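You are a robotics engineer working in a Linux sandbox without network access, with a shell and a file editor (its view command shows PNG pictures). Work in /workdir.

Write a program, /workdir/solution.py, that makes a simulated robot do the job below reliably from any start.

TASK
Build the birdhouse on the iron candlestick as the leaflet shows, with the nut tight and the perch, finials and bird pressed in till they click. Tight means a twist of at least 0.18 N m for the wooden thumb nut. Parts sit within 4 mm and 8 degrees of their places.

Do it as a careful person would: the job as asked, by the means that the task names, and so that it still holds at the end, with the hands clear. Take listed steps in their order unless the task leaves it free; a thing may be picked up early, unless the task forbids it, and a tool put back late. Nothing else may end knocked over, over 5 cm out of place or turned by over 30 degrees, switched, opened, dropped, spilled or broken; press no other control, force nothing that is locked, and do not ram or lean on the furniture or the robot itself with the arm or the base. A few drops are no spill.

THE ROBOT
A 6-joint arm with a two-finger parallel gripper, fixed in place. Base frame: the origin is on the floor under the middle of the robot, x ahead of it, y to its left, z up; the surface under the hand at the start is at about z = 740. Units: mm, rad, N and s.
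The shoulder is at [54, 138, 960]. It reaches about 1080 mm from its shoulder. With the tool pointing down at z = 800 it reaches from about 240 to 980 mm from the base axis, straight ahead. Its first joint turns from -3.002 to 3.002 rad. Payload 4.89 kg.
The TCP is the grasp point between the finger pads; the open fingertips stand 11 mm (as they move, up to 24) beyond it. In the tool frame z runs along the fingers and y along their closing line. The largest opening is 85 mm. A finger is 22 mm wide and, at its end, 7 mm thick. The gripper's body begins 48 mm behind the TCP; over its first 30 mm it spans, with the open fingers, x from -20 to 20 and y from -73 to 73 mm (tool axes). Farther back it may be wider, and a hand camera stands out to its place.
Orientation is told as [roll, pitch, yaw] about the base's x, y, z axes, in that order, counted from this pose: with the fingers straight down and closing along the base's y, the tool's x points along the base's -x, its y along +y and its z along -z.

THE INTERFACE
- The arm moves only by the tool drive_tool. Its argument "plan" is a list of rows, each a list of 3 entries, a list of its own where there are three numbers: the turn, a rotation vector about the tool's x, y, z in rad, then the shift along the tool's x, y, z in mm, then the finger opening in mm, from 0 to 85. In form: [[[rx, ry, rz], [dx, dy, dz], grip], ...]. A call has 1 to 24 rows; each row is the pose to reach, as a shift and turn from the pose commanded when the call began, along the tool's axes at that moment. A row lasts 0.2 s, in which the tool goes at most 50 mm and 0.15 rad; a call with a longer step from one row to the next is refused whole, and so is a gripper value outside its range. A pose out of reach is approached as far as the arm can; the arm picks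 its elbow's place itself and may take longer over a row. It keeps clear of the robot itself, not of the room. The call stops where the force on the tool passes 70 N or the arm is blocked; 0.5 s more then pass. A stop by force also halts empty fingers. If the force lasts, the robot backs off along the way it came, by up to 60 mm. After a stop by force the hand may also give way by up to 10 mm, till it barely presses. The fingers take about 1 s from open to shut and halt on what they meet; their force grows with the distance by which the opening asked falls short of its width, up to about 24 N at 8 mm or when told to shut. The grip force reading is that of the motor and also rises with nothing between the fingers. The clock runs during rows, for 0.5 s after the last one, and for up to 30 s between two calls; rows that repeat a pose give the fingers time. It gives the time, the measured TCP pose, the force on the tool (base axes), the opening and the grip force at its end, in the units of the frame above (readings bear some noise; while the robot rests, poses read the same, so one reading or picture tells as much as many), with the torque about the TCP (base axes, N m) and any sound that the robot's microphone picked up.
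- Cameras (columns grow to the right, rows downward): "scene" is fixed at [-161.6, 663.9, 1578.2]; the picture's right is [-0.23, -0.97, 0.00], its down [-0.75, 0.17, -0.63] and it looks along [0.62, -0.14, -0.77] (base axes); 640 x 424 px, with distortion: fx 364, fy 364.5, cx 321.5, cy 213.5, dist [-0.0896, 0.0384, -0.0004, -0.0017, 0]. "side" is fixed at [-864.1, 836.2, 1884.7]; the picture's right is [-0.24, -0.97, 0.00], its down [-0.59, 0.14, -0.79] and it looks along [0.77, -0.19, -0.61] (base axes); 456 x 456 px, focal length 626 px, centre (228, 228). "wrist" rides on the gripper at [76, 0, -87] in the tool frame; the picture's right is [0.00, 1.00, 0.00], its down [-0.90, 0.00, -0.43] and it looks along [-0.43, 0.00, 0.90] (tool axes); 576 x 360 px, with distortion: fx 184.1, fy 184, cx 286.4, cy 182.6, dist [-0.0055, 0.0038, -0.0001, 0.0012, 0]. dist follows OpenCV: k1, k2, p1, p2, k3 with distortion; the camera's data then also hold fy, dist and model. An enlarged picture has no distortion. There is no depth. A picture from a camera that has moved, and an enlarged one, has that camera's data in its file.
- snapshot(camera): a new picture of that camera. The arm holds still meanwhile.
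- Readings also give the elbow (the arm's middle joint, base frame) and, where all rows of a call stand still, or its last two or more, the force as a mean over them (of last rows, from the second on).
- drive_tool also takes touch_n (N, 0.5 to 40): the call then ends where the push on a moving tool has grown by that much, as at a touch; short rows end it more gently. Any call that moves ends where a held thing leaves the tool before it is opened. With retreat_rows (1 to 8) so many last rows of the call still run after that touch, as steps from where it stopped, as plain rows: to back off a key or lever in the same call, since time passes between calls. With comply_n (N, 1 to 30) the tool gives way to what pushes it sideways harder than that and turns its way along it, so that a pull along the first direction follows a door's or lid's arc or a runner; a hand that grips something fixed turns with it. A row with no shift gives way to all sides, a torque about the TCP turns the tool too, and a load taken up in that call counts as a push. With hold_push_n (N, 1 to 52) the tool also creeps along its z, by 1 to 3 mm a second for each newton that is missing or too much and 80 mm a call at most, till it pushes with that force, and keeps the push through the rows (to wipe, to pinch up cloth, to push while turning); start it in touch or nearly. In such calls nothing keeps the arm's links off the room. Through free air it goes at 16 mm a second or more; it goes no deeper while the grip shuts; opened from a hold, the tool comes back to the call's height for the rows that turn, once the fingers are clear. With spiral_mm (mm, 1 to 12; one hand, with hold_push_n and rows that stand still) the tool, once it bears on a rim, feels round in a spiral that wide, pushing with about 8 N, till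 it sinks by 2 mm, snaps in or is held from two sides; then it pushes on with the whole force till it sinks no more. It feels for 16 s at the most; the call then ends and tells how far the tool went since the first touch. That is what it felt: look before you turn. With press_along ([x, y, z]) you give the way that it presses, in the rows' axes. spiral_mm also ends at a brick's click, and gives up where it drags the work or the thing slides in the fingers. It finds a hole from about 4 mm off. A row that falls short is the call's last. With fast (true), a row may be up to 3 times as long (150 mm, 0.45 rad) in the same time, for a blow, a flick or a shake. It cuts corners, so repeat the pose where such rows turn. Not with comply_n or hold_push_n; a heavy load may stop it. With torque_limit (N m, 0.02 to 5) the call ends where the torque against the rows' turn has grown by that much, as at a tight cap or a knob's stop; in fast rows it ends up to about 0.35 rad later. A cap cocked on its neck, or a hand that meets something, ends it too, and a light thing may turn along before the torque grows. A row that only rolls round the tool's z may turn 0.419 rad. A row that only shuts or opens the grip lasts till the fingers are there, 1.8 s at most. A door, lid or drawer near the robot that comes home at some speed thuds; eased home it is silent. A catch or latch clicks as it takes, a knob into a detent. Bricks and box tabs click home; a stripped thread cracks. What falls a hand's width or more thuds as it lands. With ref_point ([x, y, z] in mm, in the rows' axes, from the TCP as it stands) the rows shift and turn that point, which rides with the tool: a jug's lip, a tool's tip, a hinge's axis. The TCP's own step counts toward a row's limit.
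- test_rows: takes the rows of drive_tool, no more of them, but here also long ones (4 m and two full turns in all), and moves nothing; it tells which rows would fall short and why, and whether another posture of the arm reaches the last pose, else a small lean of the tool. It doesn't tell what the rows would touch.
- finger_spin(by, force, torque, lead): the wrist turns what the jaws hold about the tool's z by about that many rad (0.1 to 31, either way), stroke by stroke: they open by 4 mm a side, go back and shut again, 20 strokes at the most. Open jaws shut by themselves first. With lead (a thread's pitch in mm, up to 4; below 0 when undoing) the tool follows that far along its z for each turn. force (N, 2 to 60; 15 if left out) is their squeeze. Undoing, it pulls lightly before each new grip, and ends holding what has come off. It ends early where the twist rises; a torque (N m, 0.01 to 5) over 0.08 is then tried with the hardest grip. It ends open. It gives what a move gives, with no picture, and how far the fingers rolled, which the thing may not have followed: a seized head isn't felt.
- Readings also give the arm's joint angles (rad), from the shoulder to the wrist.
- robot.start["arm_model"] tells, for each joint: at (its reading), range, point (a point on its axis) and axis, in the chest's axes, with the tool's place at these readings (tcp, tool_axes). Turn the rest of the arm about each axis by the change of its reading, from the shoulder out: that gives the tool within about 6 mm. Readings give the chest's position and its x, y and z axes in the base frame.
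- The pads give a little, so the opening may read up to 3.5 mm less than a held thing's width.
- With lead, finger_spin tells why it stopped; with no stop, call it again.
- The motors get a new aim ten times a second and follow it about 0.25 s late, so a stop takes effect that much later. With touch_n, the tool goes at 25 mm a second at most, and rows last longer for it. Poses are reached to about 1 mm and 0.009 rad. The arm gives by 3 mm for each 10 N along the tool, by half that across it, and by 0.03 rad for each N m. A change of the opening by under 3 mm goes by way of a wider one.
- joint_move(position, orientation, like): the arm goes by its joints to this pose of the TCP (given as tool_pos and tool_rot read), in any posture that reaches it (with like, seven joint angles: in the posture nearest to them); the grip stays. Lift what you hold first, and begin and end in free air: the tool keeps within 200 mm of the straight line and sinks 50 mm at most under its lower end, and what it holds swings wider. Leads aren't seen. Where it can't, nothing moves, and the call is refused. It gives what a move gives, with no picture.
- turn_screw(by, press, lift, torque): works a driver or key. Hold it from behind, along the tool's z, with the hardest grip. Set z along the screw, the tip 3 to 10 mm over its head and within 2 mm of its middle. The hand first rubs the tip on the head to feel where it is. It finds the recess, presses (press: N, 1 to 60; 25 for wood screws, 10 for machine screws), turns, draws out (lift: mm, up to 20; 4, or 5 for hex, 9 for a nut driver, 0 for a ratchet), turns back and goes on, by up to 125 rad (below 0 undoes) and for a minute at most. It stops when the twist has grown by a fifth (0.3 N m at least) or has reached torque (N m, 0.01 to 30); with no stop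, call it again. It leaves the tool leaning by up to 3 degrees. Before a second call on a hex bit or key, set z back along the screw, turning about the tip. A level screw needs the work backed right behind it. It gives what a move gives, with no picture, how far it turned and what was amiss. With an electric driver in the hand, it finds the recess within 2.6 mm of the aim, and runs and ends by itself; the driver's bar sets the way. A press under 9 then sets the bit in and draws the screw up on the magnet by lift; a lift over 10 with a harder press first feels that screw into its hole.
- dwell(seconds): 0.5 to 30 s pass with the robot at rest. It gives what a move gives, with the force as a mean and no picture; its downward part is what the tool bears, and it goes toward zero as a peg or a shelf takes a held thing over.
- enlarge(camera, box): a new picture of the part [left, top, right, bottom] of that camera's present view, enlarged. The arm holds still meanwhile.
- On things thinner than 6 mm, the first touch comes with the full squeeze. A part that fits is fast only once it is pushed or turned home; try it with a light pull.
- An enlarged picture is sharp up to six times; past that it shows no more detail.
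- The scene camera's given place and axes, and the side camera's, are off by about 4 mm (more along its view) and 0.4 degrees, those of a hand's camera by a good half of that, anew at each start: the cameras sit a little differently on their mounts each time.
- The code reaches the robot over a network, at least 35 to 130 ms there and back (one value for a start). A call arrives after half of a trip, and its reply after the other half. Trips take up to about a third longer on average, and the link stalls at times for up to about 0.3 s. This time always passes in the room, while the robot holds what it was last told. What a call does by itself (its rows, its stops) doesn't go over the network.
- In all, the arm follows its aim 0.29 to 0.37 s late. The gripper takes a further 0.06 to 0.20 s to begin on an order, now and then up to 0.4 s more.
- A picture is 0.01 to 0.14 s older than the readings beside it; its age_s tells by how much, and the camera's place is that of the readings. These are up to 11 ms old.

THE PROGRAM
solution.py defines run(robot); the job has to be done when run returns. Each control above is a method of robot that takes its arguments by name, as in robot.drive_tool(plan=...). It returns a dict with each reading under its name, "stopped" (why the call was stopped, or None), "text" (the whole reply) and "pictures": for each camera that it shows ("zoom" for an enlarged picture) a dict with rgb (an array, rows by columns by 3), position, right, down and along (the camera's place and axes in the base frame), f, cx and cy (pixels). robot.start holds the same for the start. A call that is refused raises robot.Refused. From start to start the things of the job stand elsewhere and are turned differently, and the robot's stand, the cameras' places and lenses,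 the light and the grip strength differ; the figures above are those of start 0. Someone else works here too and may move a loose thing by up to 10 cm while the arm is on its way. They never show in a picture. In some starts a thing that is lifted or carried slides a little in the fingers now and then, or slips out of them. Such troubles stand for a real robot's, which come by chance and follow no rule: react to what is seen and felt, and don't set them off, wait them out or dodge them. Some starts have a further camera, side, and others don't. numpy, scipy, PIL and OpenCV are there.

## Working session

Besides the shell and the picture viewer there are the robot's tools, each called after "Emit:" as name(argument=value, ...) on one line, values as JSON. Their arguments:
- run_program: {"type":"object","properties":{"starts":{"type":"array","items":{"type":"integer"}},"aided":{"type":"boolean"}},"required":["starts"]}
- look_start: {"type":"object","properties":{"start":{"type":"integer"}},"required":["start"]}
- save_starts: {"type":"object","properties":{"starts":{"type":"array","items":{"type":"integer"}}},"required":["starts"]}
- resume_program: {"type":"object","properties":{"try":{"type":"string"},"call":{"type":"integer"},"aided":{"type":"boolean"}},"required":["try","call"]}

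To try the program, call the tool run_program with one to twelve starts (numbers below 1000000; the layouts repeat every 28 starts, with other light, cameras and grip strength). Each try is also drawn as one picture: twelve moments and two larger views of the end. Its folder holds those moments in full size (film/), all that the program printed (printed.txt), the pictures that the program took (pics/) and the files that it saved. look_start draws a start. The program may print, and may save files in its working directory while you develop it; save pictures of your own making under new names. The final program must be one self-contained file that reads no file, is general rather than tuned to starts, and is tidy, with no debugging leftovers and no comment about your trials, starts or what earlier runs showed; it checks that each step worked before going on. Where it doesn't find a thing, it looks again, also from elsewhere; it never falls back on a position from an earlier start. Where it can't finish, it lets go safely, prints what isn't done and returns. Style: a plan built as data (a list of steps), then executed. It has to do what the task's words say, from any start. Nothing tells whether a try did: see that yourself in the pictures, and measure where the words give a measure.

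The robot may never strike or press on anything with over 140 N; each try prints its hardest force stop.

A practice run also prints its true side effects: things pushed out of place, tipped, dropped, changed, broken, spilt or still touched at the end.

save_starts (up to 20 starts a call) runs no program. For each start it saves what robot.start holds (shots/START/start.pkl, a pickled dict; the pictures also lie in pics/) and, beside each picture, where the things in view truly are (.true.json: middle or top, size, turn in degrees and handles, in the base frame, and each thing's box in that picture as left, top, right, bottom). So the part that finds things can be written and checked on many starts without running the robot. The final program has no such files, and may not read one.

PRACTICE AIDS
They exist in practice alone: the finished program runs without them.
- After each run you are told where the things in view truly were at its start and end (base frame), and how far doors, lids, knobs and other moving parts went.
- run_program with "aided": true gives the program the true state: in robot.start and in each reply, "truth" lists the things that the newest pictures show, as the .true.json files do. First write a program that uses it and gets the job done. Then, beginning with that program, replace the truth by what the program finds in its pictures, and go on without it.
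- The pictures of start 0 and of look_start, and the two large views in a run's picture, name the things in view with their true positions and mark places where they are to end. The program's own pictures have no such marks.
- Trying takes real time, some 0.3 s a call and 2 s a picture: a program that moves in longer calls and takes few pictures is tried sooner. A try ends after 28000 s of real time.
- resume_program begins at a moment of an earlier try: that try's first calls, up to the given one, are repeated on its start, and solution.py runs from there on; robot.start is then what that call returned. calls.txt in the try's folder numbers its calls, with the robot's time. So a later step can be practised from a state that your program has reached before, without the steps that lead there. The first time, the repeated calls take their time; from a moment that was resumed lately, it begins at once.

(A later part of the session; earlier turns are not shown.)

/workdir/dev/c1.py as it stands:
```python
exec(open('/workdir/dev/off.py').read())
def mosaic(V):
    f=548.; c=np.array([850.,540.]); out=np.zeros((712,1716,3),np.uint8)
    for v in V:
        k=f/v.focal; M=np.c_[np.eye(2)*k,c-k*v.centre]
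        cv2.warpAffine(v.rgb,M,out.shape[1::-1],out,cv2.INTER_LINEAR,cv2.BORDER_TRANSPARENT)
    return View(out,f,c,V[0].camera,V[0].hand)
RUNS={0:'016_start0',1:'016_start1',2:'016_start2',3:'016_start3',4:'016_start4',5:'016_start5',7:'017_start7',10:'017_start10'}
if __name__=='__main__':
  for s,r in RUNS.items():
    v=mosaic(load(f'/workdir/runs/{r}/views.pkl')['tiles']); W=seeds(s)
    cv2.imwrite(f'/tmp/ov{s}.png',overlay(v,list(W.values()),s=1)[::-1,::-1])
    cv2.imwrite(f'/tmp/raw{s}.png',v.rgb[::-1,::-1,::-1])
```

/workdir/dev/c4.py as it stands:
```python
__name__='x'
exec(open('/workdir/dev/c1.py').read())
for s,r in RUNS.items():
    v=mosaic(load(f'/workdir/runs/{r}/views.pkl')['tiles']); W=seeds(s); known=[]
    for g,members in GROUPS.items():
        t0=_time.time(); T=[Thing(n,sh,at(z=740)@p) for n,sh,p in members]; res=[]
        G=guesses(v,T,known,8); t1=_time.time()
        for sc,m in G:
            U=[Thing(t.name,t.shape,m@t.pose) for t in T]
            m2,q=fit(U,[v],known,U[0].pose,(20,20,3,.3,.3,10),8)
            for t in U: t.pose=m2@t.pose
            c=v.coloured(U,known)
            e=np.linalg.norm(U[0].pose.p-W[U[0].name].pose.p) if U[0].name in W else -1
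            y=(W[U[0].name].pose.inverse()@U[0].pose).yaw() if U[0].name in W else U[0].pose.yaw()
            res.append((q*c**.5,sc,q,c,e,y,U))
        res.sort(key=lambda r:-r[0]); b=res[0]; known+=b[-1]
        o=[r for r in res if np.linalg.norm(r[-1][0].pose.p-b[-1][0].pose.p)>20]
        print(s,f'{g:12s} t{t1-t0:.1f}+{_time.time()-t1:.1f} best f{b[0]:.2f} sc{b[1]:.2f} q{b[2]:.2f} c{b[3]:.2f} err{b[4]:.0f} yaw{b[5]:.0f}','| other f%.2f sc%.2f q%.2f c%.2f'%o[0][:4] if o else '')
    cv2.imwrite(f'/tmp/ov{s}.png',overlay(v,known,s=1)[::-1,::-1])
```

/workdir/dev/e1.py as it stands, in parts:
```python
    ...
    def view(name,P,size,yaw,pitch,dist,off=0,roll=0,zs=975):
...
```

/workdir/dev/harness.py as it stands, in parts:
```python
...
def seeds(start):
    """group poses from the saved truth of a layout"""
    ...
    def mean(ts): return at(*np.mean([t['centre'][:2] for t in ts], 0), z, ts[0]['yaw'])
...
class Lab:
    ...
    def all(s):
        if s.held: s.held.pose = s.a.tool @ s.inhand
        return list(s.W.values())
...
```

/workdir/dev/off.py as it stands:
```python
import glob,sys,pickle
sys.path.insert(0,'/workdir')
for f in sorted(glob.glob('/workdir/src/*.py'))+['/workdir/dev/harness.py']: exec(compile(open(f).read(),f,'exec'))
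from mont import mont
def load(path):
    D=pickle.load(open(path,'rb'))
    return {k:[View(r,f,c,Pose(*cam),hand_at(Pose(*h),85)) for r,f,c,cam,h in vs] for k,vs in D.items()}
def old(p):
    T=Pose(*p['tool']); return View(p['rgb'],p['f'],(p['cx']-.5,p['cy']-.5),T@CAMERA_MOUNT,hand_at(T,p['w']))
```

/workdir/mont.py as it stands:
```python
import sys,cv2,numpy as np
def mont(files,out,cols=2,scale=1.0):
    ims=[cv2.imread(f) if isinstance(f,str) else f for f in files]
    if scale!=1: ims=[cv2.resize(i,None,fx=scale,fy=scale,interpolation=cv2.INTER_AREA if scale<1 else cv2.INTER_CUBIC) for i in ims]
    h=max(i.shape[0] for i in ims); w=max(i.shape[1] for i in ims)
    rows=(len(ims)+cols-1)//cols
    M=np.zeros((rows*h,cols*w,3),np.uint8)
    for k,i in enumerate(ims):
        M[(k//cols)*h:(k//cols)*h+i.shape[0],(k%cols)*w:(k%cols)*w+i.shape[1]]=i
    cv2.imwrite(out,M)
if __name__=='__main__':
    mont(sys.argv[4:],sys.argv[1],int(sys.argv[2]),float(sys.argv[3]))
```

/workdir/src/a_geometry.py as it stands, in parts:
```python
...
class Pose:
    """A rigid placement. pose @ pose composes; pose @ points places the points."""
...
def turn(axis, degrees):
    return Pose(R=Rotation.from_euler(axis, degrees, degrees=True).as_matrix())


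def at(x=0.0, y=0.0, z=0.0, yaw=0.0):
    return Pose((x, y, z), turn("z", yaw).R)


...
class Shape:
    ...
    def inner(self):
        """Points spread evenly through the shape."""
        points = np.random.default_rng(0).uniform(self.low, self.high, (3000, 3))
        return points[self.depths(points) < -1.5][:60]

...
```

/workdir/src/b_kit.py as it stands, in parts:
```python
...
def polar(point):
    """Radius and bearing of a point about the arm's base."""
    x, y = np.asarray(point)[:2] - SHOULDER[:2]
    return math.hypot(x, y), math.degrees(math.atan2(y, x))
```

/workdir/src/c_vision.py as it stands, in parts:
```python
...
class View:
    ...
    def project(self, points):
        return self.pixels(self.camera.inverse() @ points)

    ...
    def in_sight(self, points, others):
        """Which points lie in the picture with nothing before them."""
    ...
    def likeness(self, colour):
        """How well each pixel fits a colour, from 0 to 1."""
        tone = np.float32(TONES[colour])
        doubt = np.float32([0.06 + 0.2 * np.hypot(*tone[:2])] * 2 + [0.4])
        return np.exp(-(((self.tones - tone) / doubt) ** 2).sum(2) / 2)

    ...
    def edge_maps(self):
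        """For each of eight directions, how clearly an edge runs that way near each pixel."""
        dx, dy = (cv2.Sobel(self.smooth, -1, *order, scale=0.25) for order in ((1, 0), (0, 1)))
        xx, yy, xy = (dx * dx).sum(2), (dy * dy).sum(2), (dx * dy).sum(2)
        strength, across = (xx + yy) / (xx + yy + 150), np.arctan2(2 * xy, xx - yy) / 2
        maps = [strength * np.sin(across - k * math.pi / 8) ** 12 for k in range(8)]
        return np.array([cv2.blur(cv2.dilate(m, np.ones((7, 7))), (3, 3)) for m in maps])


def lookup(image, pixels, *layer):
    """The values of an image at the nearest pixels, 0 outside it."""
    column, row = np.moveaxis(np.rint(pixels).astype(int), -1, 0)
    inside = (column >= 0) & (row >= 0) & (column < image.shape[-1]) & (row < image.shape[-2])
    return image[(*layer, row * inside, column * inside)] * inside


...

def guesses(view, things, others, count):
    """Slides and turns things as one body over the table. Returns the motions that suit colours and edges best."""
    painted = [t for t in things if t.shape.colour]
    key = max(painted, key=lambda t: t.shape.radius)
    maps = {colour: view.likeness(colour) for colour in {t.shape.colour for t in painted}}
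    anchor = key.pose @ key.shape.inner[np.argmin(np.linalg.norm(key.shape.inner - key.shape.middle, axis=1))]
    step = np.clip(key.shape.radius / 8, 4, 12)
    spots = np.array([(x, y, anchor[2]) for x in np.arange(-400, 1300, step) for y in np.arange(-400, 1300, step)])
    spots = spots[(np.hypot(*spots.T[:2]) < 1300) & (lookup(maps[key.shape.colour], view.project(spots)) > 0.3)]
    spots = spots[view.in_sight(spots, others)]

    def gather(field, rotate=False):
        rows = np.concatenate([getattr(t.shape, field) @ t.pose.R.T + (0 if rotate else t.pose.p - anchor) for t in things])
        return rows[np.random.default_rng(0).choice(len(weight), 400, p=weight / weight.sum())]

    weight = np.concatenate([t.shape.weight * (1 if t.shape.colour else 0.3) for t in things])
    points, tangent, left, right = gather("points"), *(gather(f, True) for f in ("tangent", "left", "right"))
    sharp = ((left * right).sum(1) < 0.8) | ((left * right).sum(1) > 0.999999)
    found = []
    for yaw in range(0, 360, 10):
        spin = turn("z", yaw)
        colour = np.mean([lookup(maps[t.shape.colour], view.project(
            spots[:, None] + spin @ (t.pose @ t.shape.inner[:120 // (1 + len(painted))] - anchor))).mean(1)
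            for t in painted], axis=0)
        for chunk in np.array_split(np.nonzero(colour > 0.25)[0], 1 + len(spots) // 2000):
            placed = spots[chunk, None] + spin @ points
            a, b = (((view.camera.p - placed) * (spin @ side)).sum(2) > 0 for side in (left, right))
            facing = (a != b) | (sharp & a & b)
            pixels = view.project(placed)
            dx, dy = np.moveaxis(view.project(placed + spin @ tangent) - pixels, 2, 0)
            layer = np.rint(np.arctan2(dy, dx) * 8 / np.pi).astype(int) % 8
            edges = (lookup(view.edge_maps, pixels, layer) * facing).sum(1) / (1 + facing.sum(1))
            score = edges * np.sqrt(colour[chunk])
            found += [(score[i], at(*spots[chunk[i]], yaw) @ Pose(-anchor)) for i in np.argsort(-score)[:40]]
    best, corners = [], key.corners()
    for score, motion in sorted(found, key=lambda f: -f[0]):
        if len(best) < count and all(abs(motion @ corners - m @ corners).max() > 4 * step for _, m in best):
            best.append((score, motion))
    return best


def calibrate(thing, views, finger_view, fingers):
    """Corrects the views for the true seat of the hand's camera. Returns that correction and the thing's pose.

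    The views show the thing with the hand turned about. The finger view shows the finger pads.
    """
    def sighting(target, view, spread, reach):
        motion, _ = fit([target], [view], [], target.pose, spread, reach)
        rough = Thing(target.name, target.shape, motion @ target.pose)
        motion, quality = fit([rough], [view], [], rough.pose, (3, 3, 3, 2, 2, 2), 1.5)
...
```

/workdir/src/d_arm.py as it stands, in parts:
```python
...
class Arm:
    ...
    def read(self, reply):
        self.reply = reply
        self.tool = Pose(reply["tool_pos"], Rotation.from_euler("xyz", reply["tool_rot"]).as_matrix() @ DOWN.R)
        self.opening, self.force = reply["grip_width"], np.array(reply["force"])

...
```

```bash
cd /workdir && python3 - <<'E'
p='src/c_vision.py'; s=open(p).read()
a=s.index('def guesses('); b=s.index('def calibrate(')
s=s[:a]+'''def guesses(view, things, others, count):
    """Slides and turns things as one body over the table. Returns the motions that suit colours and edges best."""
    painted = [t for t in things if t.shape.colour]
    key = max(painted, key=lambda t: t.shape.radius)
    maps = {colour: view.likeness(colour) for colour in {t.shape.colour for t in painted}}
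    anchor = key.pose @ key.shape.inner[np.argmin(np.linalg.norm(key.shape.inner - key.shape.middle, axis=1))]
    step = np.clip(key.shape.radius / 8, 4, 16)
    width = round(3 * key.shape.radius * view.focal / (view.camera.p[2] - anchor[2]))
    contrast = maps[key.shape.colour] - cv2.blur(maps[key.shape.colour], (width, width))
    x, y = np.mgrid[-1200:1200:step, -1200:1200:step].reshape(2, -1)
    spots = np.c_[x, y, np.full(len(x), anchor[2])][np.hypot(x, y) < 1200]
    merit = lookup(contrast, view.project(spots))
    spots, merit = spots[merit > 0.2], merit[merit > 0.2]
    spots = spots[np.argsort(-merit * view.in_sight(spots, others))[:1500]]
    spots = spots[view.in_sight(spots, others)]

    edges = np.concatenate([np.c_[t.pose @ t.shape.points - anchor, t.shape.tangent @ t.pose.R.T,
                                  t.shape.left @ t.pose.R.T, t.shape.right @ t.pose.R.T, t.shape.sharp] for t in things])
    share = np.concatenate([t.shape.weight * (1 if t.shape.colour else 0.3) for t in things])
    edges = edges[np.random.default_rng(0).choice(len(edges), 400, p=share / share.sum())]
    points, tangent, left, right, sharp = np.split(edges, [3, 6, 9, 12], axis=1)
    found = []
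    for yaw in range(0, 360, 10):
        spin = turn("z", yaw)
        colour = np.mean([lookup(maps[t.shape.colour], view.project(
            spots[:, None] + spin @ (t.pose @ t.shape.inner - anchor))).mean(1) for t in painted], axis=0)
        likely = np.argsort(-colour)[:300]
        placed = spots[likely, None] + spin @ points
        a, b = (((view.camera.p - placed) * (spin @ side)).sum(2) > 0 for side in (left, right))
        facing = (a != b) | ((sharp.T > 0) & a & b)
        pixels = view.project(placed)
        dx, dy = np.moveaxis(view.project(placed + spin @ tangent) - pixels, 2, 0)
        layer = np.rint(np.arctan2(dy, dx) * 8 / np.pi).astype(int) % 8
        score = (lookup(view.edge_maps, pixels, layer) * facing).sum(1) / (1 + facing.sum(1)) * colour[likely] ** 0.5
        found += [(score[i], at(*spots[likely[i]], yaw) @ Pose(-anchor)) for i in np.argsort(-score)[:30]]
    best, corners = [], key.corners()
    for score, motion in sorted(found, key=lambda f: -f[0]):
        if len(best) < count and all(abs(motion @ corners - m @ corners).max() > 4 * step for _, m in best):
            best.append((score, motion))
    return best


'''+s[b:]
open(p,'w').write(s)
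E
timeout 400 python3 -u dev/c4.py
```

```text
0 floor        t1.3+0.4 best f0.56 sc0.53 q0.64 c0.76 err4 yaw-0 | other f0.40 sc0.40 q0.46 c0.75
0 leaflet      t0.8+0.4 best f0.32 sc0.34 q0.45 c0.52 err-1 yaw-159 | other f0.27 sc0.35 q0.36 c0.54
0 candlestick  t0.5+0.4 best f0.63 sc0.47 q0.67 c0.90 err5 yaw90 | other f0.20 sc0.32 q0.35 c0.33
0 nut          t0.8+0.3 best f0.60 sc0.75 q0.71 c0.70 err6 yaw31 
0 roof         t0.7+0.4 best f0.36 sc0.52 q0.41 c0.77 err1020 yaw-98 | other f0.29 sc0.50 q0.39 c0.55
0 gable rack   t0.4+0.8 best f0.78 sc0.44 q0.83 c0.88 err6 yaw-1 | other f0.28 sc0.24 q0.34 c0.64
0 wall rack    t0.6+0.7 best f0.38 sc0.68 q0.41 c0.84 err6 yaw-177 | other f0.24 sc0.32 q0.29 c0.66
0 picket rack  t1.4+1.9 best f0.77 sc0.66 q0.88 c0.77 err4 yaw180 | other f0.43 sc0.47 q0.55 c0.61
0 tray         t0.3+1.4 best f0.40 sc0.46 q0.61 c0.43 err5 yaw-1 | other f0.19 sc0.32 q0.32 c0.34
1 floor        t1.2+0.4 best f0.33 sc0.54 q0.38 c0.74 err18 yaw-0 | other f0.32 sc0.41 q0.36 c0.81
1 leaflet      t0.7+0.4 best f0.76 sc0.36 q0.99 c0.58 err-1 yaw-37 | other f0.47 sc0.31 q0.62 c0.56
1 candlestick  t0.4+0.4 best f0.55 sc0.55 q0.63 c0.78 err7 yaw-90 
1 nut          t0.8+0.3 best f0.46 sc0.67 q0.54 c0.74 err3 yaw77 
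1 roof         t0.6+0.4 best f0.42 sc0.41 q0.45 c0.88 err4 yaw-178 | other f0.21 sc0.38 q0.28 c0.55
1 gable rack   t0.7+0.8 best f0.71 sc0.42 q0.81 c0.78 err4 yaw-0 | other f0.14 sc0.20 q0.24 c0.32
1 wall rack    t0.7+0.7 best f0.55 sc0.51 q0.65 c0.72 err14 yaw-180 | other f0.27 sc0.33 q0.32 c0.73
1 picket rack  t1.4+1.7 best f0.71 sc0.64 q0.76 c0.87 err2 yaw1 | other f0.28 sc0.47 q0.35 c0.67
1 tray         t0.2+1.3 best f0.44 sc0.55 q0.51 c0.74 err5 yaw0 | other f0.17 sc0.33 q0.26 c0.43
2 floor        t1.2+0.4 best f0.52 sc0.71 q0.62 c0.70 err2 yaw0 | other f0.32 sc0.50 q0.36 c0.79
2 leaflet      t0.7+0.4 best f0.28 sc0.27 q0.36 c0.62 err-1 yaw-150 | other f0.28 sc0.27 q0.36 c0.59
2 candlestick  t0.5+0.4 best f0.62 sc0.49 q0.70 c0.78 err4 yaw-89 | other f0.13 sc0.27 q0.16 c0.70
2 nut          t0.8+0.3 best f0.39 sc0.54 q0.51 c0.61 err2 yaw6 | other f0.23 sc0.37 q0.28 c0.69
2 roof         t0.4+0.4 best f0.35 sc0.40 q0.40 c0.75 err2 yaw-179 | other f0.16 sc0.30 q0.35 c0.21
2 gable rack   t0.7+0.8 best f0.69 sc0.32 q0.78 c0.78 err3 yaw-0 | other f0.16 sc0.19 q0.21 c0.54
2 wall rack    t0.7+0.7 best f0.42 sc0.55 q0.47 c0.83 err1 yaw180 | other f0.21 sc0.29 q0.29 c0.51
2 picket rack  t1.4+1.7 best f0.75 sc0.65 q0.82 c0.83 err1 yaw-0 | other f0.28 sc0.53 q0.34 c0.70
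2 tray         t0.2+1.3 best f0.25 sc0.52 q0.27 c0.85 err7 yaw-1 | other f0.17 sc0.28 q0.27 c0.37
3 floor        t1.2+0.4 best f0.23 sc0.36 q0.26 c0.75 err38 yaw-90 | other f0.21 sc0.44 q0.22 c0.88
3 leaflet      t0.8+0.4 best f0.33 sc0.32 q0.43 c0.60 err-1 yaw127 | other f0.26 sc0.39 q0.32 c0.62
3 candlestick  t0.4+0.4 best f0.68 sc0.57 q0.74 c0.84 err5 yaw180 | other f0.29 sc0.35 q0.44 c0.44
3 nut          t0.8+0.3 best f0.41 sc0.45 q0.51 c0.65 err3 yaw88 | other f0.22 sc0.38 q0.31 c0.49
3 roof         t0.7+0.4 best f0.77 sc0.51 q0.87 c0.78 err5 yaw180 | other f0.31 sc0.46 q0.44 c0.48
3 gable rack   t0.7+0.8 best f0.75 sc0.45 q0.86 c0.77 err4 yaw-0 | other f0.15 sc0.27 q0.20 c0.55
3 wall rack    t0.7+0.7 best f0.52 sc0.57 q0.58 c0.79 err8 yaw-0 | other f0.46 sc0.28 q0.55 c0.71
3 picket rack  t1.5+1.8 best f0.83 sc0.72 q0.91 c0.82 err6 yaw0 | other f0.31 sc0.50 q0.36 c0.78
3 tray         t0.2+1.3 best f0.33 sc0.53 q0.41 c0.66 err4 yaw-2 | other f0.14 sc0.33 q0.22 c0.39
4 floor        t1.3+0.4 best f0.22 sc0.32 q0.26 c0.72 err51 yaw-179 | other f0.20 sc0.41 q0.24 c0.73
4 leaflet      t0.8+0.4 best f0.32 sc0.31 q0.44 c0.52 err-1 yaw130 | other f0.25 sc0.33 q0.34 c0.52
4 candlestick  t0.5+0.4 best f0.54 sc0.43 q0.60 c0.83 err8 yaw180 
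4 nut          t0.8+0.3 best f0.25 sc0.36 q0.29 c0.72 err645 yaw134 | other f0.23 sc0.32 q0.27 c0.73
4 roof         t0.7+0.4 best f0.38 sc0.39 q0.44 c0.75 err15 yaw-0 | other f0.22 sc0.38 q0.26 c0.69
4 gable rack   t0.6+0.8 best f0.74 sc0.41 q0.79 c0.88 err5 yaw0 | other f0.14 sc0.19 q0.16 c0.72
4 wall rack    t0.7+0.7 best f0.36 sc0.48 q0.40 c0.84 err5 yaw178 | other f0.17 sc0.30 q0.26 c0.41
4 picket rack  t1.5+1.8 best f0.72 sc0.61 q0.79 c0.82 err6 yaw-0 | other f0.32 sc0.37 q0.44 c0.53
4 tray         t0.2+1.4 best f0.47 sc0.46 q0.53 c0.78 err7 yaw0 | other f0.10 sc0.16 q0.19 c0.31
5 floor        t1.3+0.4 best f0.43 sc0.49 q0.52 c0.70 err46 yaw179 | other f0.41 sc0.55 q0.48 c0.72
5 leaflet      t0.8+0.4 best f0.30 sc0.37 q0.39 c0.61 err-1 yaw-150 | other f0.30 sc0.39 q0.38 c0.64
5 candlestick  t0.6+0.4 best f0.54 sc0.37 q0.65 c0.69 err5 yaw-180 | other f0.18 sc0.36 q0.27 c0.43
5 nut          t0.8+0.3 best f0.59 sc0.62 q0.69 c0.72 err2 yaw-110 
5 roof         t0.7+0.4 best f0.62 sc0.49 q0.73 c0.72 err5 yaw-0 | other f0.23 sc0.45 q0.36 c0.42
5 gable rack   t0.6+0.8 best f0.69 sc0.39 q0.78 c0.79 err3 yaw-1 | other f0.15 sc0.25 q0.18 c0.65
5 wall rack    t0.6+0.7 best f0.33 sc0.59 q0.36 c0.84 err6 yaw-0 | other f0.32 sc0.30 q0.49 c0.42
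5 picket rack  t1.5+1.8 best f0.77 sc0.62 q0.81 c0.91 err5 yaw0 | other f0.31 sc0.51 q0.33 c0.85
5 tray         t0.2+1.4 best f0.49 sc0.62 q0.54 c0.82 err7 yaw0 | other f0.16 sc0.31 q0.24 c0.44
7 floor        t1.3+0.4 best f0.33 sc0.44 q0.42 c0.63 err50 yaw-180 | other f0.26 sc0.53 q0.33 c0.60
7 leaflet      t0.7+0.4 best f0.32 sc0.27 q0.44 c0.52 err-1 yaw-129 | other f0.25 sc0.28 q0.34 c0.51
7 candlestick  t0.5+0.4 best f0.51 sc0.39 q0.58 c0.78 err5 yaw-179 | other f0.14 sc0.24 q0.36 c0.15
7 nut          t0.8+0.3 best f0.49 sc0.36 q0.68 c0.51 err2 yaw131 | other f0.24 sc0.36 q0.39 c0.39
7 roof         t0.3+0.4 best f0.49 sc0.34 q0.67 c0.52 err5 yaw180 | other f0.12 sc0.27 q0.28 c0.19
7 gable rack   t0.7+0.8 best f0.29 sc0.32 q0.39 c0.56 err3 yaw2 | other f0.12 sc0.20 q0.17 c0.48
7 wall rack    t0.7+0.7 best f0.32 sc0.51 q0.44 c0.51 err2 yaw3 | other f0.22 sc0.26 q0.40 c0.29
7 picket rack  t1.4+1.8 best f0.71 sc0.59 q0.85 c0.71 err4 yaw0 | other f0.29 sc0.48 q0.39 c0.55
7 tray         t0.2+1.3 best f0.37 sc0.43 q0.45 c0.65 err2 yaw1 | other f0.16 sc0.34 q0.25 c0.38
10 floor        t1.2+0.4 best f0.62 sc0.68 q0.72 c0.73 err7 yaw-0 | other f0.23 sc0.34 q0.27 c0.74
10 leaflet      t0.7+0.4 best f0.37 sc0.33 q0.44 c0.72 err-1 yaw-151 | other f0.35 sc0.34 q0.41 c0.72
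10 candlestick  t0.5+0.4 best f0.58 sc0.46 q0.64 c0.82 err9 yaw89 | other f0.22 sc0.41 q0.33 c0.42
10 nut          t0.8+0.3 best f0.53 sc0.51 q0.65 c0.67 err7 yaw90 
10 roof         t0.6+0.4 best f0.65 sc0.38 q0.73 c0.77 err8 yaw-180 | other f0.30 sc0.45 q0.48 c0.39
10 gable rack   t0.7+0.8 best f0.75 sc0.40 q0.87 c0.76 err7 yaw0 | other f0.29 sc0.21 q0.35 c0.68
10 wall rack    t0.7+0.7 best f0.45 sc0.65 q0.52 c0.74 err14 yaw-0 | other f0.28 sc0.35 q0.33 c0.72
10 picket rack  t1.4+1.8 best f0.78 sc0.69 q0.84 c0.86 err7 yaw-0 | other f0.34 sc0.60 q0.37 c0.82
10 tray         t0.2+1.3 best f0.49 sc0.58 q0.56 c0.77 err8 yaw0 | other f0.19 sc0.36 q0.29 c0.46
```

```bash
cd /workdir && python3 - <<'E'
p='src/c_vision.py'; s=open(p).read()
a=s.index('def guesses('); b=s.index('def calibrate(')
s=s[:a]+'''def guesses(view, things, others, count):
    """Slides and turns things as one body over the table. Returns the motions that suit colours and edges best."""
    painted = [t for t in things if t.shape.colour]
    key = max(painted, key=lambda t: t.shape.radius)
    maps = {colour: view.likeness(colour) for colour in {t.shape.colour for t in painted}}
    anchor = key.pose @ key.shape.inner[np.argmin(np.linalg.norm(key.shape.inner - key.shape.middle, axis=1))]
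    random = np.random.default_rng(0)
    edges = np.concatenate([np.c_[t.pose @ t.shape.points - anchor, t.shape.tangent @ t.pose.R.T,
                                  t.shape.left @ t.pose.R.T, t.shape.right @ t.pose.R.T, t.shape.sharp] for t in things])
    share = np.concatenate([t.shape.weight * (1 if t.shape.colour else 0.3) for t in things])
    points, tangent, left, right, sharp = np.split(random.choice(edges, 400, p=share / share.sum()), [3, 6, 9, 12], 1)

    def rate(trials, with_edges=True):
        """Each trial is a place for the anchor and a turn about it."""
        spin, spots = Rotation.from_rotvec(-trials[:, 3:] * Z, degrees=True).as_matrix(), trials[:, None, :3]
        colour = np.mean([lookup(maps[t.shape.colour], view.project(spots + (t.pose @ t.shape.inner - anchor) @ spin))
                         .mean(1) for t in painted], axis=0)
        if not with_edges:
            return colour
        placed = spots + points @ spin
        a, b = (((view.camera.p - placed) * (side @ spin)).sum(2) > 0 for side in (left, right))
        facing, pixels = (a != b) | ((sharp.T > 0) & a & b), view.project(placed)
        dx, dy = np.moveaxis(view.project(placed + tangent @ spin) - pixels, 2, 0)
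        layer = np.rint(np.arctan2(dy, dx) * 8 / np.pi).astype(int) % 8
        return colour * (lookup(view.edge_maps, pixels, layer) * facing).sum(1) / (1 + facing.sum(1))

    def best(trials, count, apart):
        scores = np.concatenate([rate(chunk) for chunk in np.array_split(trials, 1 + len(trials) // 1000)])
        trials, chosen = trials[np.argsort(-scores)], []
        while len(trials) and len(chosen) < count:
            chosen.append(trials[0])
            offset = abs(trials - trials[0])
            trials = trials[(offset[:, :2].max(1) > apart * step) | (abs((offset[:, 3] + 180) % 360 - 180) > apart * 10)]
        return np.array(chosen)

    step = np.clip(key.shape.radius / 8, 4, 16)
    width = round(4 * key.shape.radius * view.focal / (view.camera.p[2] - anchor[2]))
    contrast = maps[key.shape.colour] - cv2.blur(maps[key.shape.colour], (width, width))
    x, y = np.mgrid[-1200:1200:step, -1200:1200:step].reshape(2, -1)
    spots = np.c_[x, y, np.full(len(x), anchor[2])][np.hypot(x, y) < 1200]
    merit = lookup(contrast, view.project(spots))
    spots = spots[merit > 0.15][np.argsort(-merit[merit > 0.15])]
    spots = spots[view.in_sight(spots, others)][:1500]
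    if not len(spots):
        return []
    turned = [np.c_[spots, np.full(len(spots), yaw)] for yaw in range(0, 360, 10)]
    trials = np.concatenate([group[np.argsort(-rate(group, False))[:200]] for group in turned])
    for scatter in 0.7, 0.4, 0.2:
        trials = best(trials, 60, 1.5)
        trials = np.concatenate([trials, *(trials + random.normal(0, scatter, (30, *trials.shape)) * (step, step, 0, 10))])
    return [at(*trial) @ Pose(-anchor) for trial in best(trials, count, 2.5)]


'''+s[b:]
s=s.replace('''        return np.array([cv2.blur(cv2.dilate(m, np.ones((7, 7))), (3, 3)) for m in maps])''','''        return np.array([sum(cv2.dilate(m, np.ones((size, size))) for size in (3, 7, 13)) / 3 for m in maps])''')
open(p,'w').write(s)
p='dev/c4.py'; s=open(p).read()
s=s.replace('for sc,m in G:','for sc,m in enumerate(G):').replace('(20,20,3,.3,.3,10),8','(20,20,3,.5,.5,10),5')
open(p,'w').write(s)
E
timeout 500 python3 -u dev/c4.py | sed 's/\.00 q/ q/g'
```

```text
0 floor        t1.8+0.4 best f0.60 sc0 q0.69 c0.76 err4 yaw-0 | other f0.36 sc1 q0.41 c0.80
0 leaflet      t1.0+0.4 best f0.52 sc0 q0.63 c0.70 err-1 yaw127 | other f0.36 sc6 q0.43 c0.70
0 candlestick  t0.9+0.4 best f0.63 sc1 q0.66 c0.90 err5 yaw90 
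0 nut          t1.0+0.3 best f0.61 sc0 q0.71 c0.72 err6 yaw75 
0 roof         t0.9+0.4 best f0.39 sc0 q0.44 c0.77 err1019 yaw-97 | other f0.36 sc2 q0.47 c0.57
0 gable rack   t0.9+0.7 best f0.78 sc0 q0.83 c0.88 err6 yaw-1 | other f0.29 sc5 q0.34 c0.74
0 wall rack    t0.9+0.6 best f0.56 sc0 q0.60 c0.88 err7 yaw180 | other f0.17 sc5 q0.45 c0.15
0 picket rack  t1.7+1.7 best f0.79 sc1 q0.88 c0.80 err4 yaw-0 | other f0.42 sc4 q0.54 c0.61
0 tray         t0.6+1.3 best f0.21 sc0 q0.30 c0.52 err2 yaw3 | other f0.17 sc2 q0.25 c0.45
1 floor        t1.5+0.4 best f0.54 sc0 q0.63 c0.74 err7 yaw-1 | other f0.38 sc1 q0.41 c0.84
1 leaflet      t0.9+0.4 best f0.76 sc1 q0.99 c0.58 err-1 yaw-37 | other f0.59 sc0 q0.72 c0.67
1 candlestick  t0.8+0.4 best f0.56 sc0 q0.63 c0.79 err7 yaw0 
1 nut          t0.9+0.3 best f0.48 sc7 q0.55 c0.75 err3 yaw-46 
1 roof         t0.8+0.4 best f0.81 sc0 q0.85 c0.90 err2 yaw0 | other f0.62 sc2 q0.87 c0.51
1 gable rack   t0.9+0.8 best f0.71 sc1 q0.81 c0.78 err4 yaw-1 | other f0.14 sc6 q0.19 c0.56
1 wall rack    t0.9+0.7 best f0.39 sc1 q0.46 c0.73 err6 yaw-180 | other f0.27 sc7 q0.35 c0.59
1 picket rack  t1.7+1.7 best f0.71 sc1 q0.76 c0.87 err2 yaw1 | other f0.33 sc7 q0.38 c0.76
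1 tray         t0.6+1.3 best f0.48 sc0 q0.56 c0.74 err8 yaw0 | other f0.18 sc1 q0.25 c0.51
2 floor        t1.6+0.4 best f0.52 sc0 q0.62 c0.70 err2 yaw0 | other f0.31 sc1 q0.35 c0.79
2 leaflet      t0.9+0.4 best f0.67 sc1 q1.00 c0.45 err-1 yaw-46 | other f0.40 sc6 q0.46 c0.75
2 candlestick  t0.8+0.4 best f0.62 sc0 q0.70 c0.78 err4 yaw-89 
2 nut          t1.0+0.3 best f0.39 sc4 q0.50 c0.61 err2 yaw-115 
2 roof         t0.8+0.4 best f0.55 sc0 q0.64 c0.76 err1 yaw-0 | other f0.34 sc2 q0.36 c0.88
2 gable rack   t0.9+0.8 best f0.68 sc0 q0.77 c0.78 err3 yaw-0 | other f0.28 sc5 q0.36 c0.63
2 wall rack    t0.9+0.7 best f0.43 sc0 q0.47 c0.83 err1 yaw180 | other f0.16 sc3 q0.23 c0.49
2 picket rack  t1.7+1.7 best f0.75 sc0 q0.82 c0.83 err1 yaw-0 | other f0.28 sc4 q0.35 c0.67
2 tray         t0.6+1.3 best f0.48 sc0 q0.52 c0.84 err5 yaw0 | other f0.10 sc3 q0.16 c0.41
3 floor        t1.6+0.4 best f0.67 sc0 q0.75 c0.80 err4 yaw0 | other f0.38 sc2 q0.40 c0.88
3 leaflet      t0.9+0.4 best f0.72 sc4 q1.00 c0.52 err-1 yaw-53 | other f0.53 sc7 q0.60 c0.77
3 candlestick  t0.8+0.4 best f0.68 sc3 q0.74 c0.84 err5 yaw180 
3 nut          t0.9+0.3 best f0.33 sc0 q0.41 c0.64 err3 yaw89 
3 roof         t0.9+0.4 best f0.78 sc1 q0.87 c0.79 err5 yaw-0 | other f0.61 sc2 q0.79 c0.60
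3 gable rack   t0.9+0.8 best f0.76 sc1 q0.86 c0.77 err4 yaw-0 | other f0.17 sc5 q0.22 c0.59
3 wall rack    t0.9+0.7 best f0.39 sc1 q0.43 c0.84 err5 yaw180 | other f0.27 sc7 q0.35 c0.59
3 picket rack  t1.7+1.8 best f0.83 sc1 q0.91 c0.82 err6 yaw0 | other f0.32 sc5 q0.33 c0.91
3 tray         t0.6+1.3 best f0.39 sc0 q0.50 c0.63 err3 yaw0 | other f0.18 sc4 q0.27 c0.43
4 floor        t1.7+0.4 best f0.60 sc0 q0.72 c0.70 err5 yaw-0 | other f0.29 sc1 q0.34 c0.76
4 leaflet      t1.0+0.4 best f0.35 sc2 q0.41 c0.72 err-1 yaw45 | other f0.31 sc6 q0.36 c0.74
4 candlestick  t0.9+0.4 best f0.54 sc3 q0.59 c0.83 err8 yaw180 
4 nut          t0.9+0.3 best f0.25 sc3 q0.29 c0.75 err315 yaw109 | other f0.25 sc2 q0.29 c0.74
4 roof         t0.8+0.4 best f0.61 sc1 q0.70 c0.77 err7 yaw180 | other f0.29 sc4 q0.41 c0.50
4 gable rack   t0.9+0.8 best f0.75 sc0 q0.80 c0.88 err5 yaw0 | other f0.19 sc2 q0.22 c0.71
4 wall rack    t0.9+0.7 best f0.31 sc0 q0.34 c0.84 err11 yaw-0 | other f0.23 sc2 q0.28 c0.65
4 picket rack  t1.7+1.8 best f0.73 sc0 q0.80 c0.82 err6 yaw-0 | other f0.20 sc7 q0.27 c0.56
4 tray         t0.7+1.3 best f0.47 sc0 q0.53 c0.78 err7 yaw0 | other f0.14 sc6 q0.25 c0.32
5 floor        t1.6+0.4 best f0.59 sc0 q0.71 c0.68 err3 yaw-1 | other f0.39 sc1 q0.48 c0.66
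5 leaflet      t0.9+0.4 best f0.34 sc1 q0.42 c0.68 err-1 yaw137 | other f0.30 sc0 q0.36 c0.69
5 candlestick  t0.8+0.4 best f0.54 sc1 q0.65 c0.69 err5 yaw-180 
5 nut          t0.9+0.3 best f0.59 sc0 q0.69 c0.73 err2 yaw-100 
5 roof         t0.9+0.3 best f0.61 sc0 q0.73 c0.72 err5 yaw-0 | other f0.41 sc2 q0.53 c0.61
5 gable rack   t0.9+0.8 best f0.69 sc0 q0.78 c0.79 err3 yaw-1 | other f0.18 sc2 q0.22 c0.69
5 wall rack    t0.9+0.6 best f0.39 sc0 q0.43 c0.82 err4 yaw-180 | other f0.02 sc5 q0.40 c0.00
5 picket rack  t1.6+1.7 best f0.79 sc0 q0.83 c0.91 err5 yaw0 | other f0.32 sc7 q0.35 c0.84
5 tray         t0.6+1.3 best f0.49 sc0 q0.54 c0.82 err7 yaw0 | other f0.12 sc5 q0.20 c0.39
7 floor        t1.5+0.4 best f0.58 sc0 q0.74 c0.62 err2 yaw0 | other f0.37 sc1 q0.48 c0.61
7 leaflet      t0.9+0.4 best f0.34 sc3 q0.44 c0.61 err-1 yaw-134 | other f0.30 sc4 q0.43 c0.51
7 candlestick  t0.8+0.4 best f0.51 sc0 q0.58 c0.78 err5 yaw-179 
7 nut          t0.9+0.3 best f0.48 sc5 q0.69 c0.49 err2 yaw169 
7 roof         t0.8+0.4 best f0.54 sc1 q0.76 c0.51 err6 yaw-0 | other f0.19 sc4 q0.31 c0.36
7 gable rack   t0.9+0.8 best f0.58 sc1 q0.78 c0.56 err3 yaw0 | other f0.10 sc7 q0.14 c0.49
7 wall rack    t0.9+0.7 best f0.38 sc1 q0.53 c0.50 err4 yaw-179 | other f0.15 sc2 q0.25 c0.39
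7 picket rack  t1.7+1.8 best f0.71 sc1 q0.84 c0.71 err4 yaw0 | other f0.27 sc7 q0.33 c0.69
7 tray         t0.6+1.3 best f0.37 sc0 q0.46 c0.65 err2 yaw0 | other f0.18 sc2 q0.28 c0.40
10 floor        t1.6+0.4 best f0.63 sc0 q0.73 c0.73 err7 yaw-0 | other f0.36 sc1 q0.40 c0.79
10 leaflet      t0.9+0.4 best f0.78 sc1 q0.99 c0.62 err-1 yaw-46 | other f0.50 sc0 q0.59 c0.73
10 candlestick  t0.8+0.4 best f0.58 sc1 q0.64 c0.83 err9 yaw90 
10 nut          t0.9+0.3 best f0.53 sc1 q0.64 c0.67 err7 yaw90 
10 roof         t0.8+0.4 best f0.65 sc0 q0.74 c0.77 err8 yaw-180 | other f0.28 sc3 q0.34 c0.66
10 gable rack   t0.9+0.7 best f0.75 sc1 q0.87 c0.76 err7 yaw0 | other f0.14 sc6 q0.19 c0.57
10 wall rack    t0.9+0.6 best f0.32 sc0 q0.36 c0.77 err13 yaw-3 | other f0.01 sc5 q0.30 c0.00
10 picket rack  t1.7+1.8 best f0.77 sc0 q0.84 c0.82 err7 yaw180 | other f0.36 sc1 q0.41 c0.75
10 tray         t0.6+1.3 best f0.49 sc0 q0.56 c0.77 err8 yaw0 | other f0.10 sc6 q0.18 c0.33
```

```bash
cd /workdir && ls runs/015_start0 && cat > /tmp/t.py <<'E'
import cv2,numpy as np
a=cv2.imread('/tmp/ov3.png'); b=cv2.imread('/tmp/raw3.png'); c=cv2.imread('/tmp/ov10.png'); d=cv2.imread('/tmp/raw10.png')
def cr(im,x,y,w=240,h=170): return cv2.resize(im[y:y+h,x:x+w],None,fx=2.4,fy=2.4,interpolation=cv2.INTER_CUBIC)
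cv2.imwrite('/tmp/m1.png',np.vstack([np.hstack([cr(a,880,210),cr(c,950,140),cr(a,310,250)]),np.hstack([cr(b,880,210),cr(d,950,140),cr(b,310,250)])]))
E
python3 /tmp/t.py; python3 mont.py /tmp/m2.png 3 0.8 runs/015_start0/v*wall*.jpg
```

```text
backgable.pkl
backgable_hover.pkl
calls.txt
film
film.png
pics
printed.txt
solution.py
v001_gable_rack.jpg
v002_front_gable.jpg
v003_held.jpg
v004_gable_rack.jpg
v005_back_gable.jpg
v006_held.jpg
v007_held.jpg
v008_house.jpg
v009_back_gable.jpg
v010_scene.jpg
v011_wall_rack.jpg
v012_wall_1.jpg
v013_held.jpg
v014_held.jpg
v015_house.jpg
v016_wall_1.jpg
v017_scene.jpg
v018_wall_rack.jpg
v019_wall_2.jpg
v020_held.jpg
wall1.pkl
wall1_hover.pkl
```

View /tmp/m1.png

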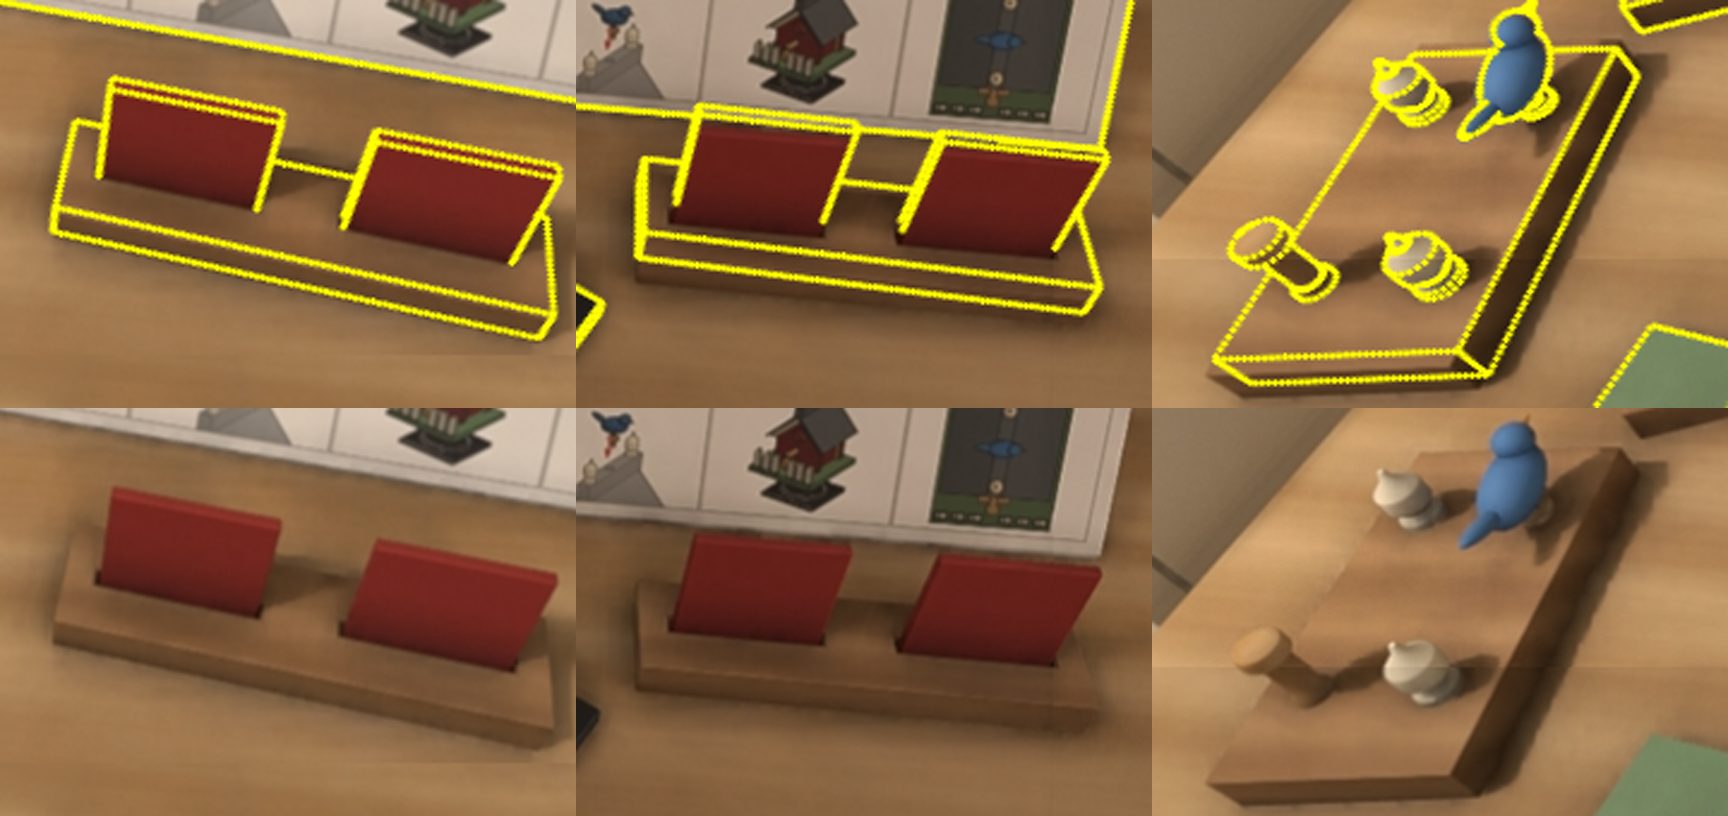

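View /tmp/m2.png

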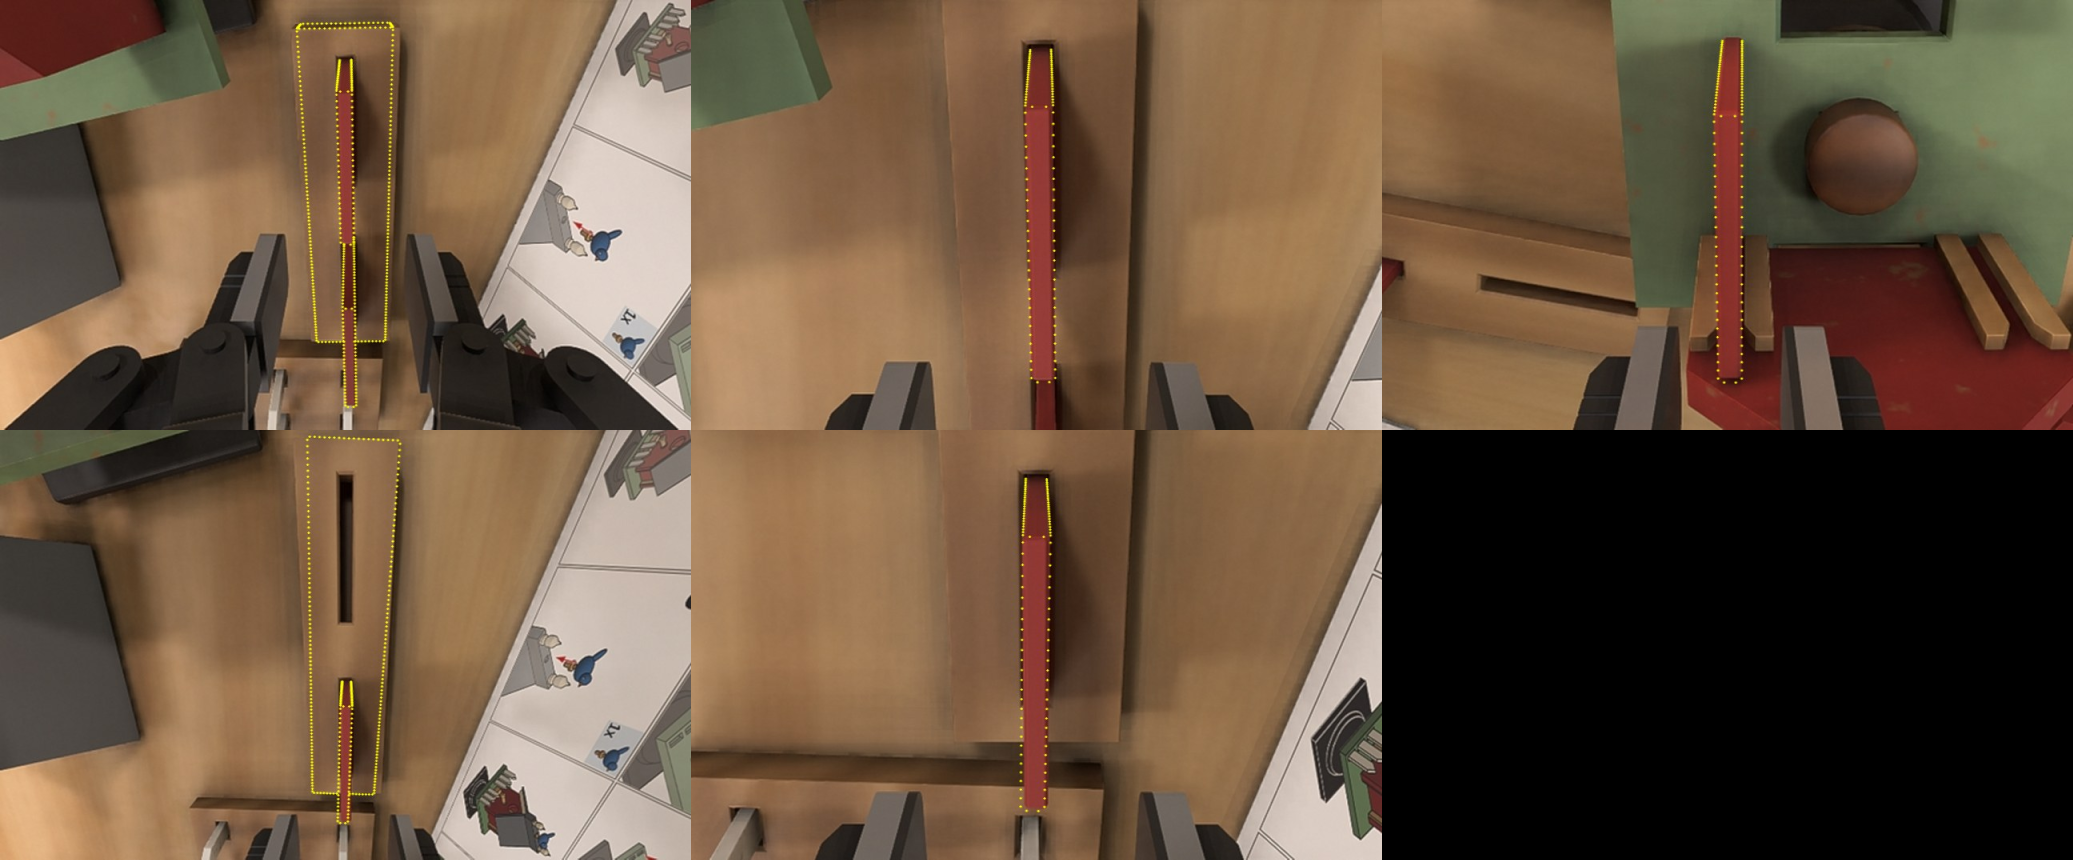

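```bash
cd /workdir && python3 mont.py /tmp/m1.png 4 1.0 shots/{0,4,5,9}/pics/000_side.png 2>/dev/null; python3 mont.py /tmp/m2.png 3 1.0 shots/{0,4,5,9,6,12}/pics/000_scene.png; ls shots/*/pics/000_side.png; cat > /tmp/t.py <<'E'
exec(open('/workdir/dev/off.py').read())
for s in range(14):
    W=seeds(s); c=W['candlestick']; r,az=polar(c.pose.p)
    print(s,'candle r %.0f az %.0f yaw off %.0f'%(r,az,(c.pose.yaw()-az+45)%90-45),'gables r',[round(polar(W[n].pose.p)[0]) for n in('front gable','back gable')],'yaw off %.0f'%((W['gable rack'].pose.yaw()+90-polar(W['back gable'].pose.p)[1]+180)%360-180),'walls',[round(polar(W[n].pose.p)[0]) for n in('wall 1','wall 2')],'tray' in W)
E
python3 /tmp/t.py
```

```text
shots/0/pics/000_side.png
shots/1/pics/000_side.png
shots/10/pics/000_side.png
shots/11/pics/000_side.png
shots/12/pics/000_side.png
shots/13/pics/000_side.png
shots/2/pics/000_side.png
shots/3/pics/000_side.png
shots/4/pics/000_side.png
shots/5/pics/000_side.png
shots/6/pics/000_side.png
shots/7/pics/000_side.png
shots/8/pics/000_side.png
shots/9/pics/000_side.png
0 candle r 629 az 51 yaw off 10 gables r [777, 850] yaw off -35 walls [753, 771] True
1 candle r 852 az 50 yaw off -35 gables r [984, 992] yaw off -7 walls [904, 950] True
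2 candle r 808 az 45 yaw off -11 gables r [873, 909] yaw off -19 walls [845, 876] True
3 candle r 746 az 57 yaw off -11 gables r [976, 970] yaw off -2 walls [815, 808] True
4 candle r 784 az 52 yaw off -20 gables r [853, 909] yaw off -27 walls [813, 846] True
5 candle r 787 az 58 yaw off -13 gables r [927, 981] yaw off -26 walls [905, 914] True
6 candle r 724 az 44 yaw off -30 gables r [1029, 987] yaw off 13 walls [901, 913] True
7 candle r 665 az 56 yaw off -37 gables r [990, 1027] yaw off -19 walls [898, 907] True
8 candle r 883 az 51 yaw off -14 gables r [929, 995] yaw off -31 walls [927, 921] True
9 candle r 858 az 57 yaw off 27 gables r [960, 1026] yaw off -31 walls [855, 890] True
10 candle r 825 az 49 yaw off -35 gables r [946, 950] yaw off -6 walls [895, 912] True
11 candle r 762 az 51 yaw off -16 gables r [881, 959] yaw off -36 walls [842, 849] True
12 candle r 810 az 51 yaw off -16 gables r [874, 902] yaw off -16 walls [806, 834] True
13 candle r 838 az 51 yaw off -45 gables r [911, 985] yaw off -34 walls [894, 901] True
```

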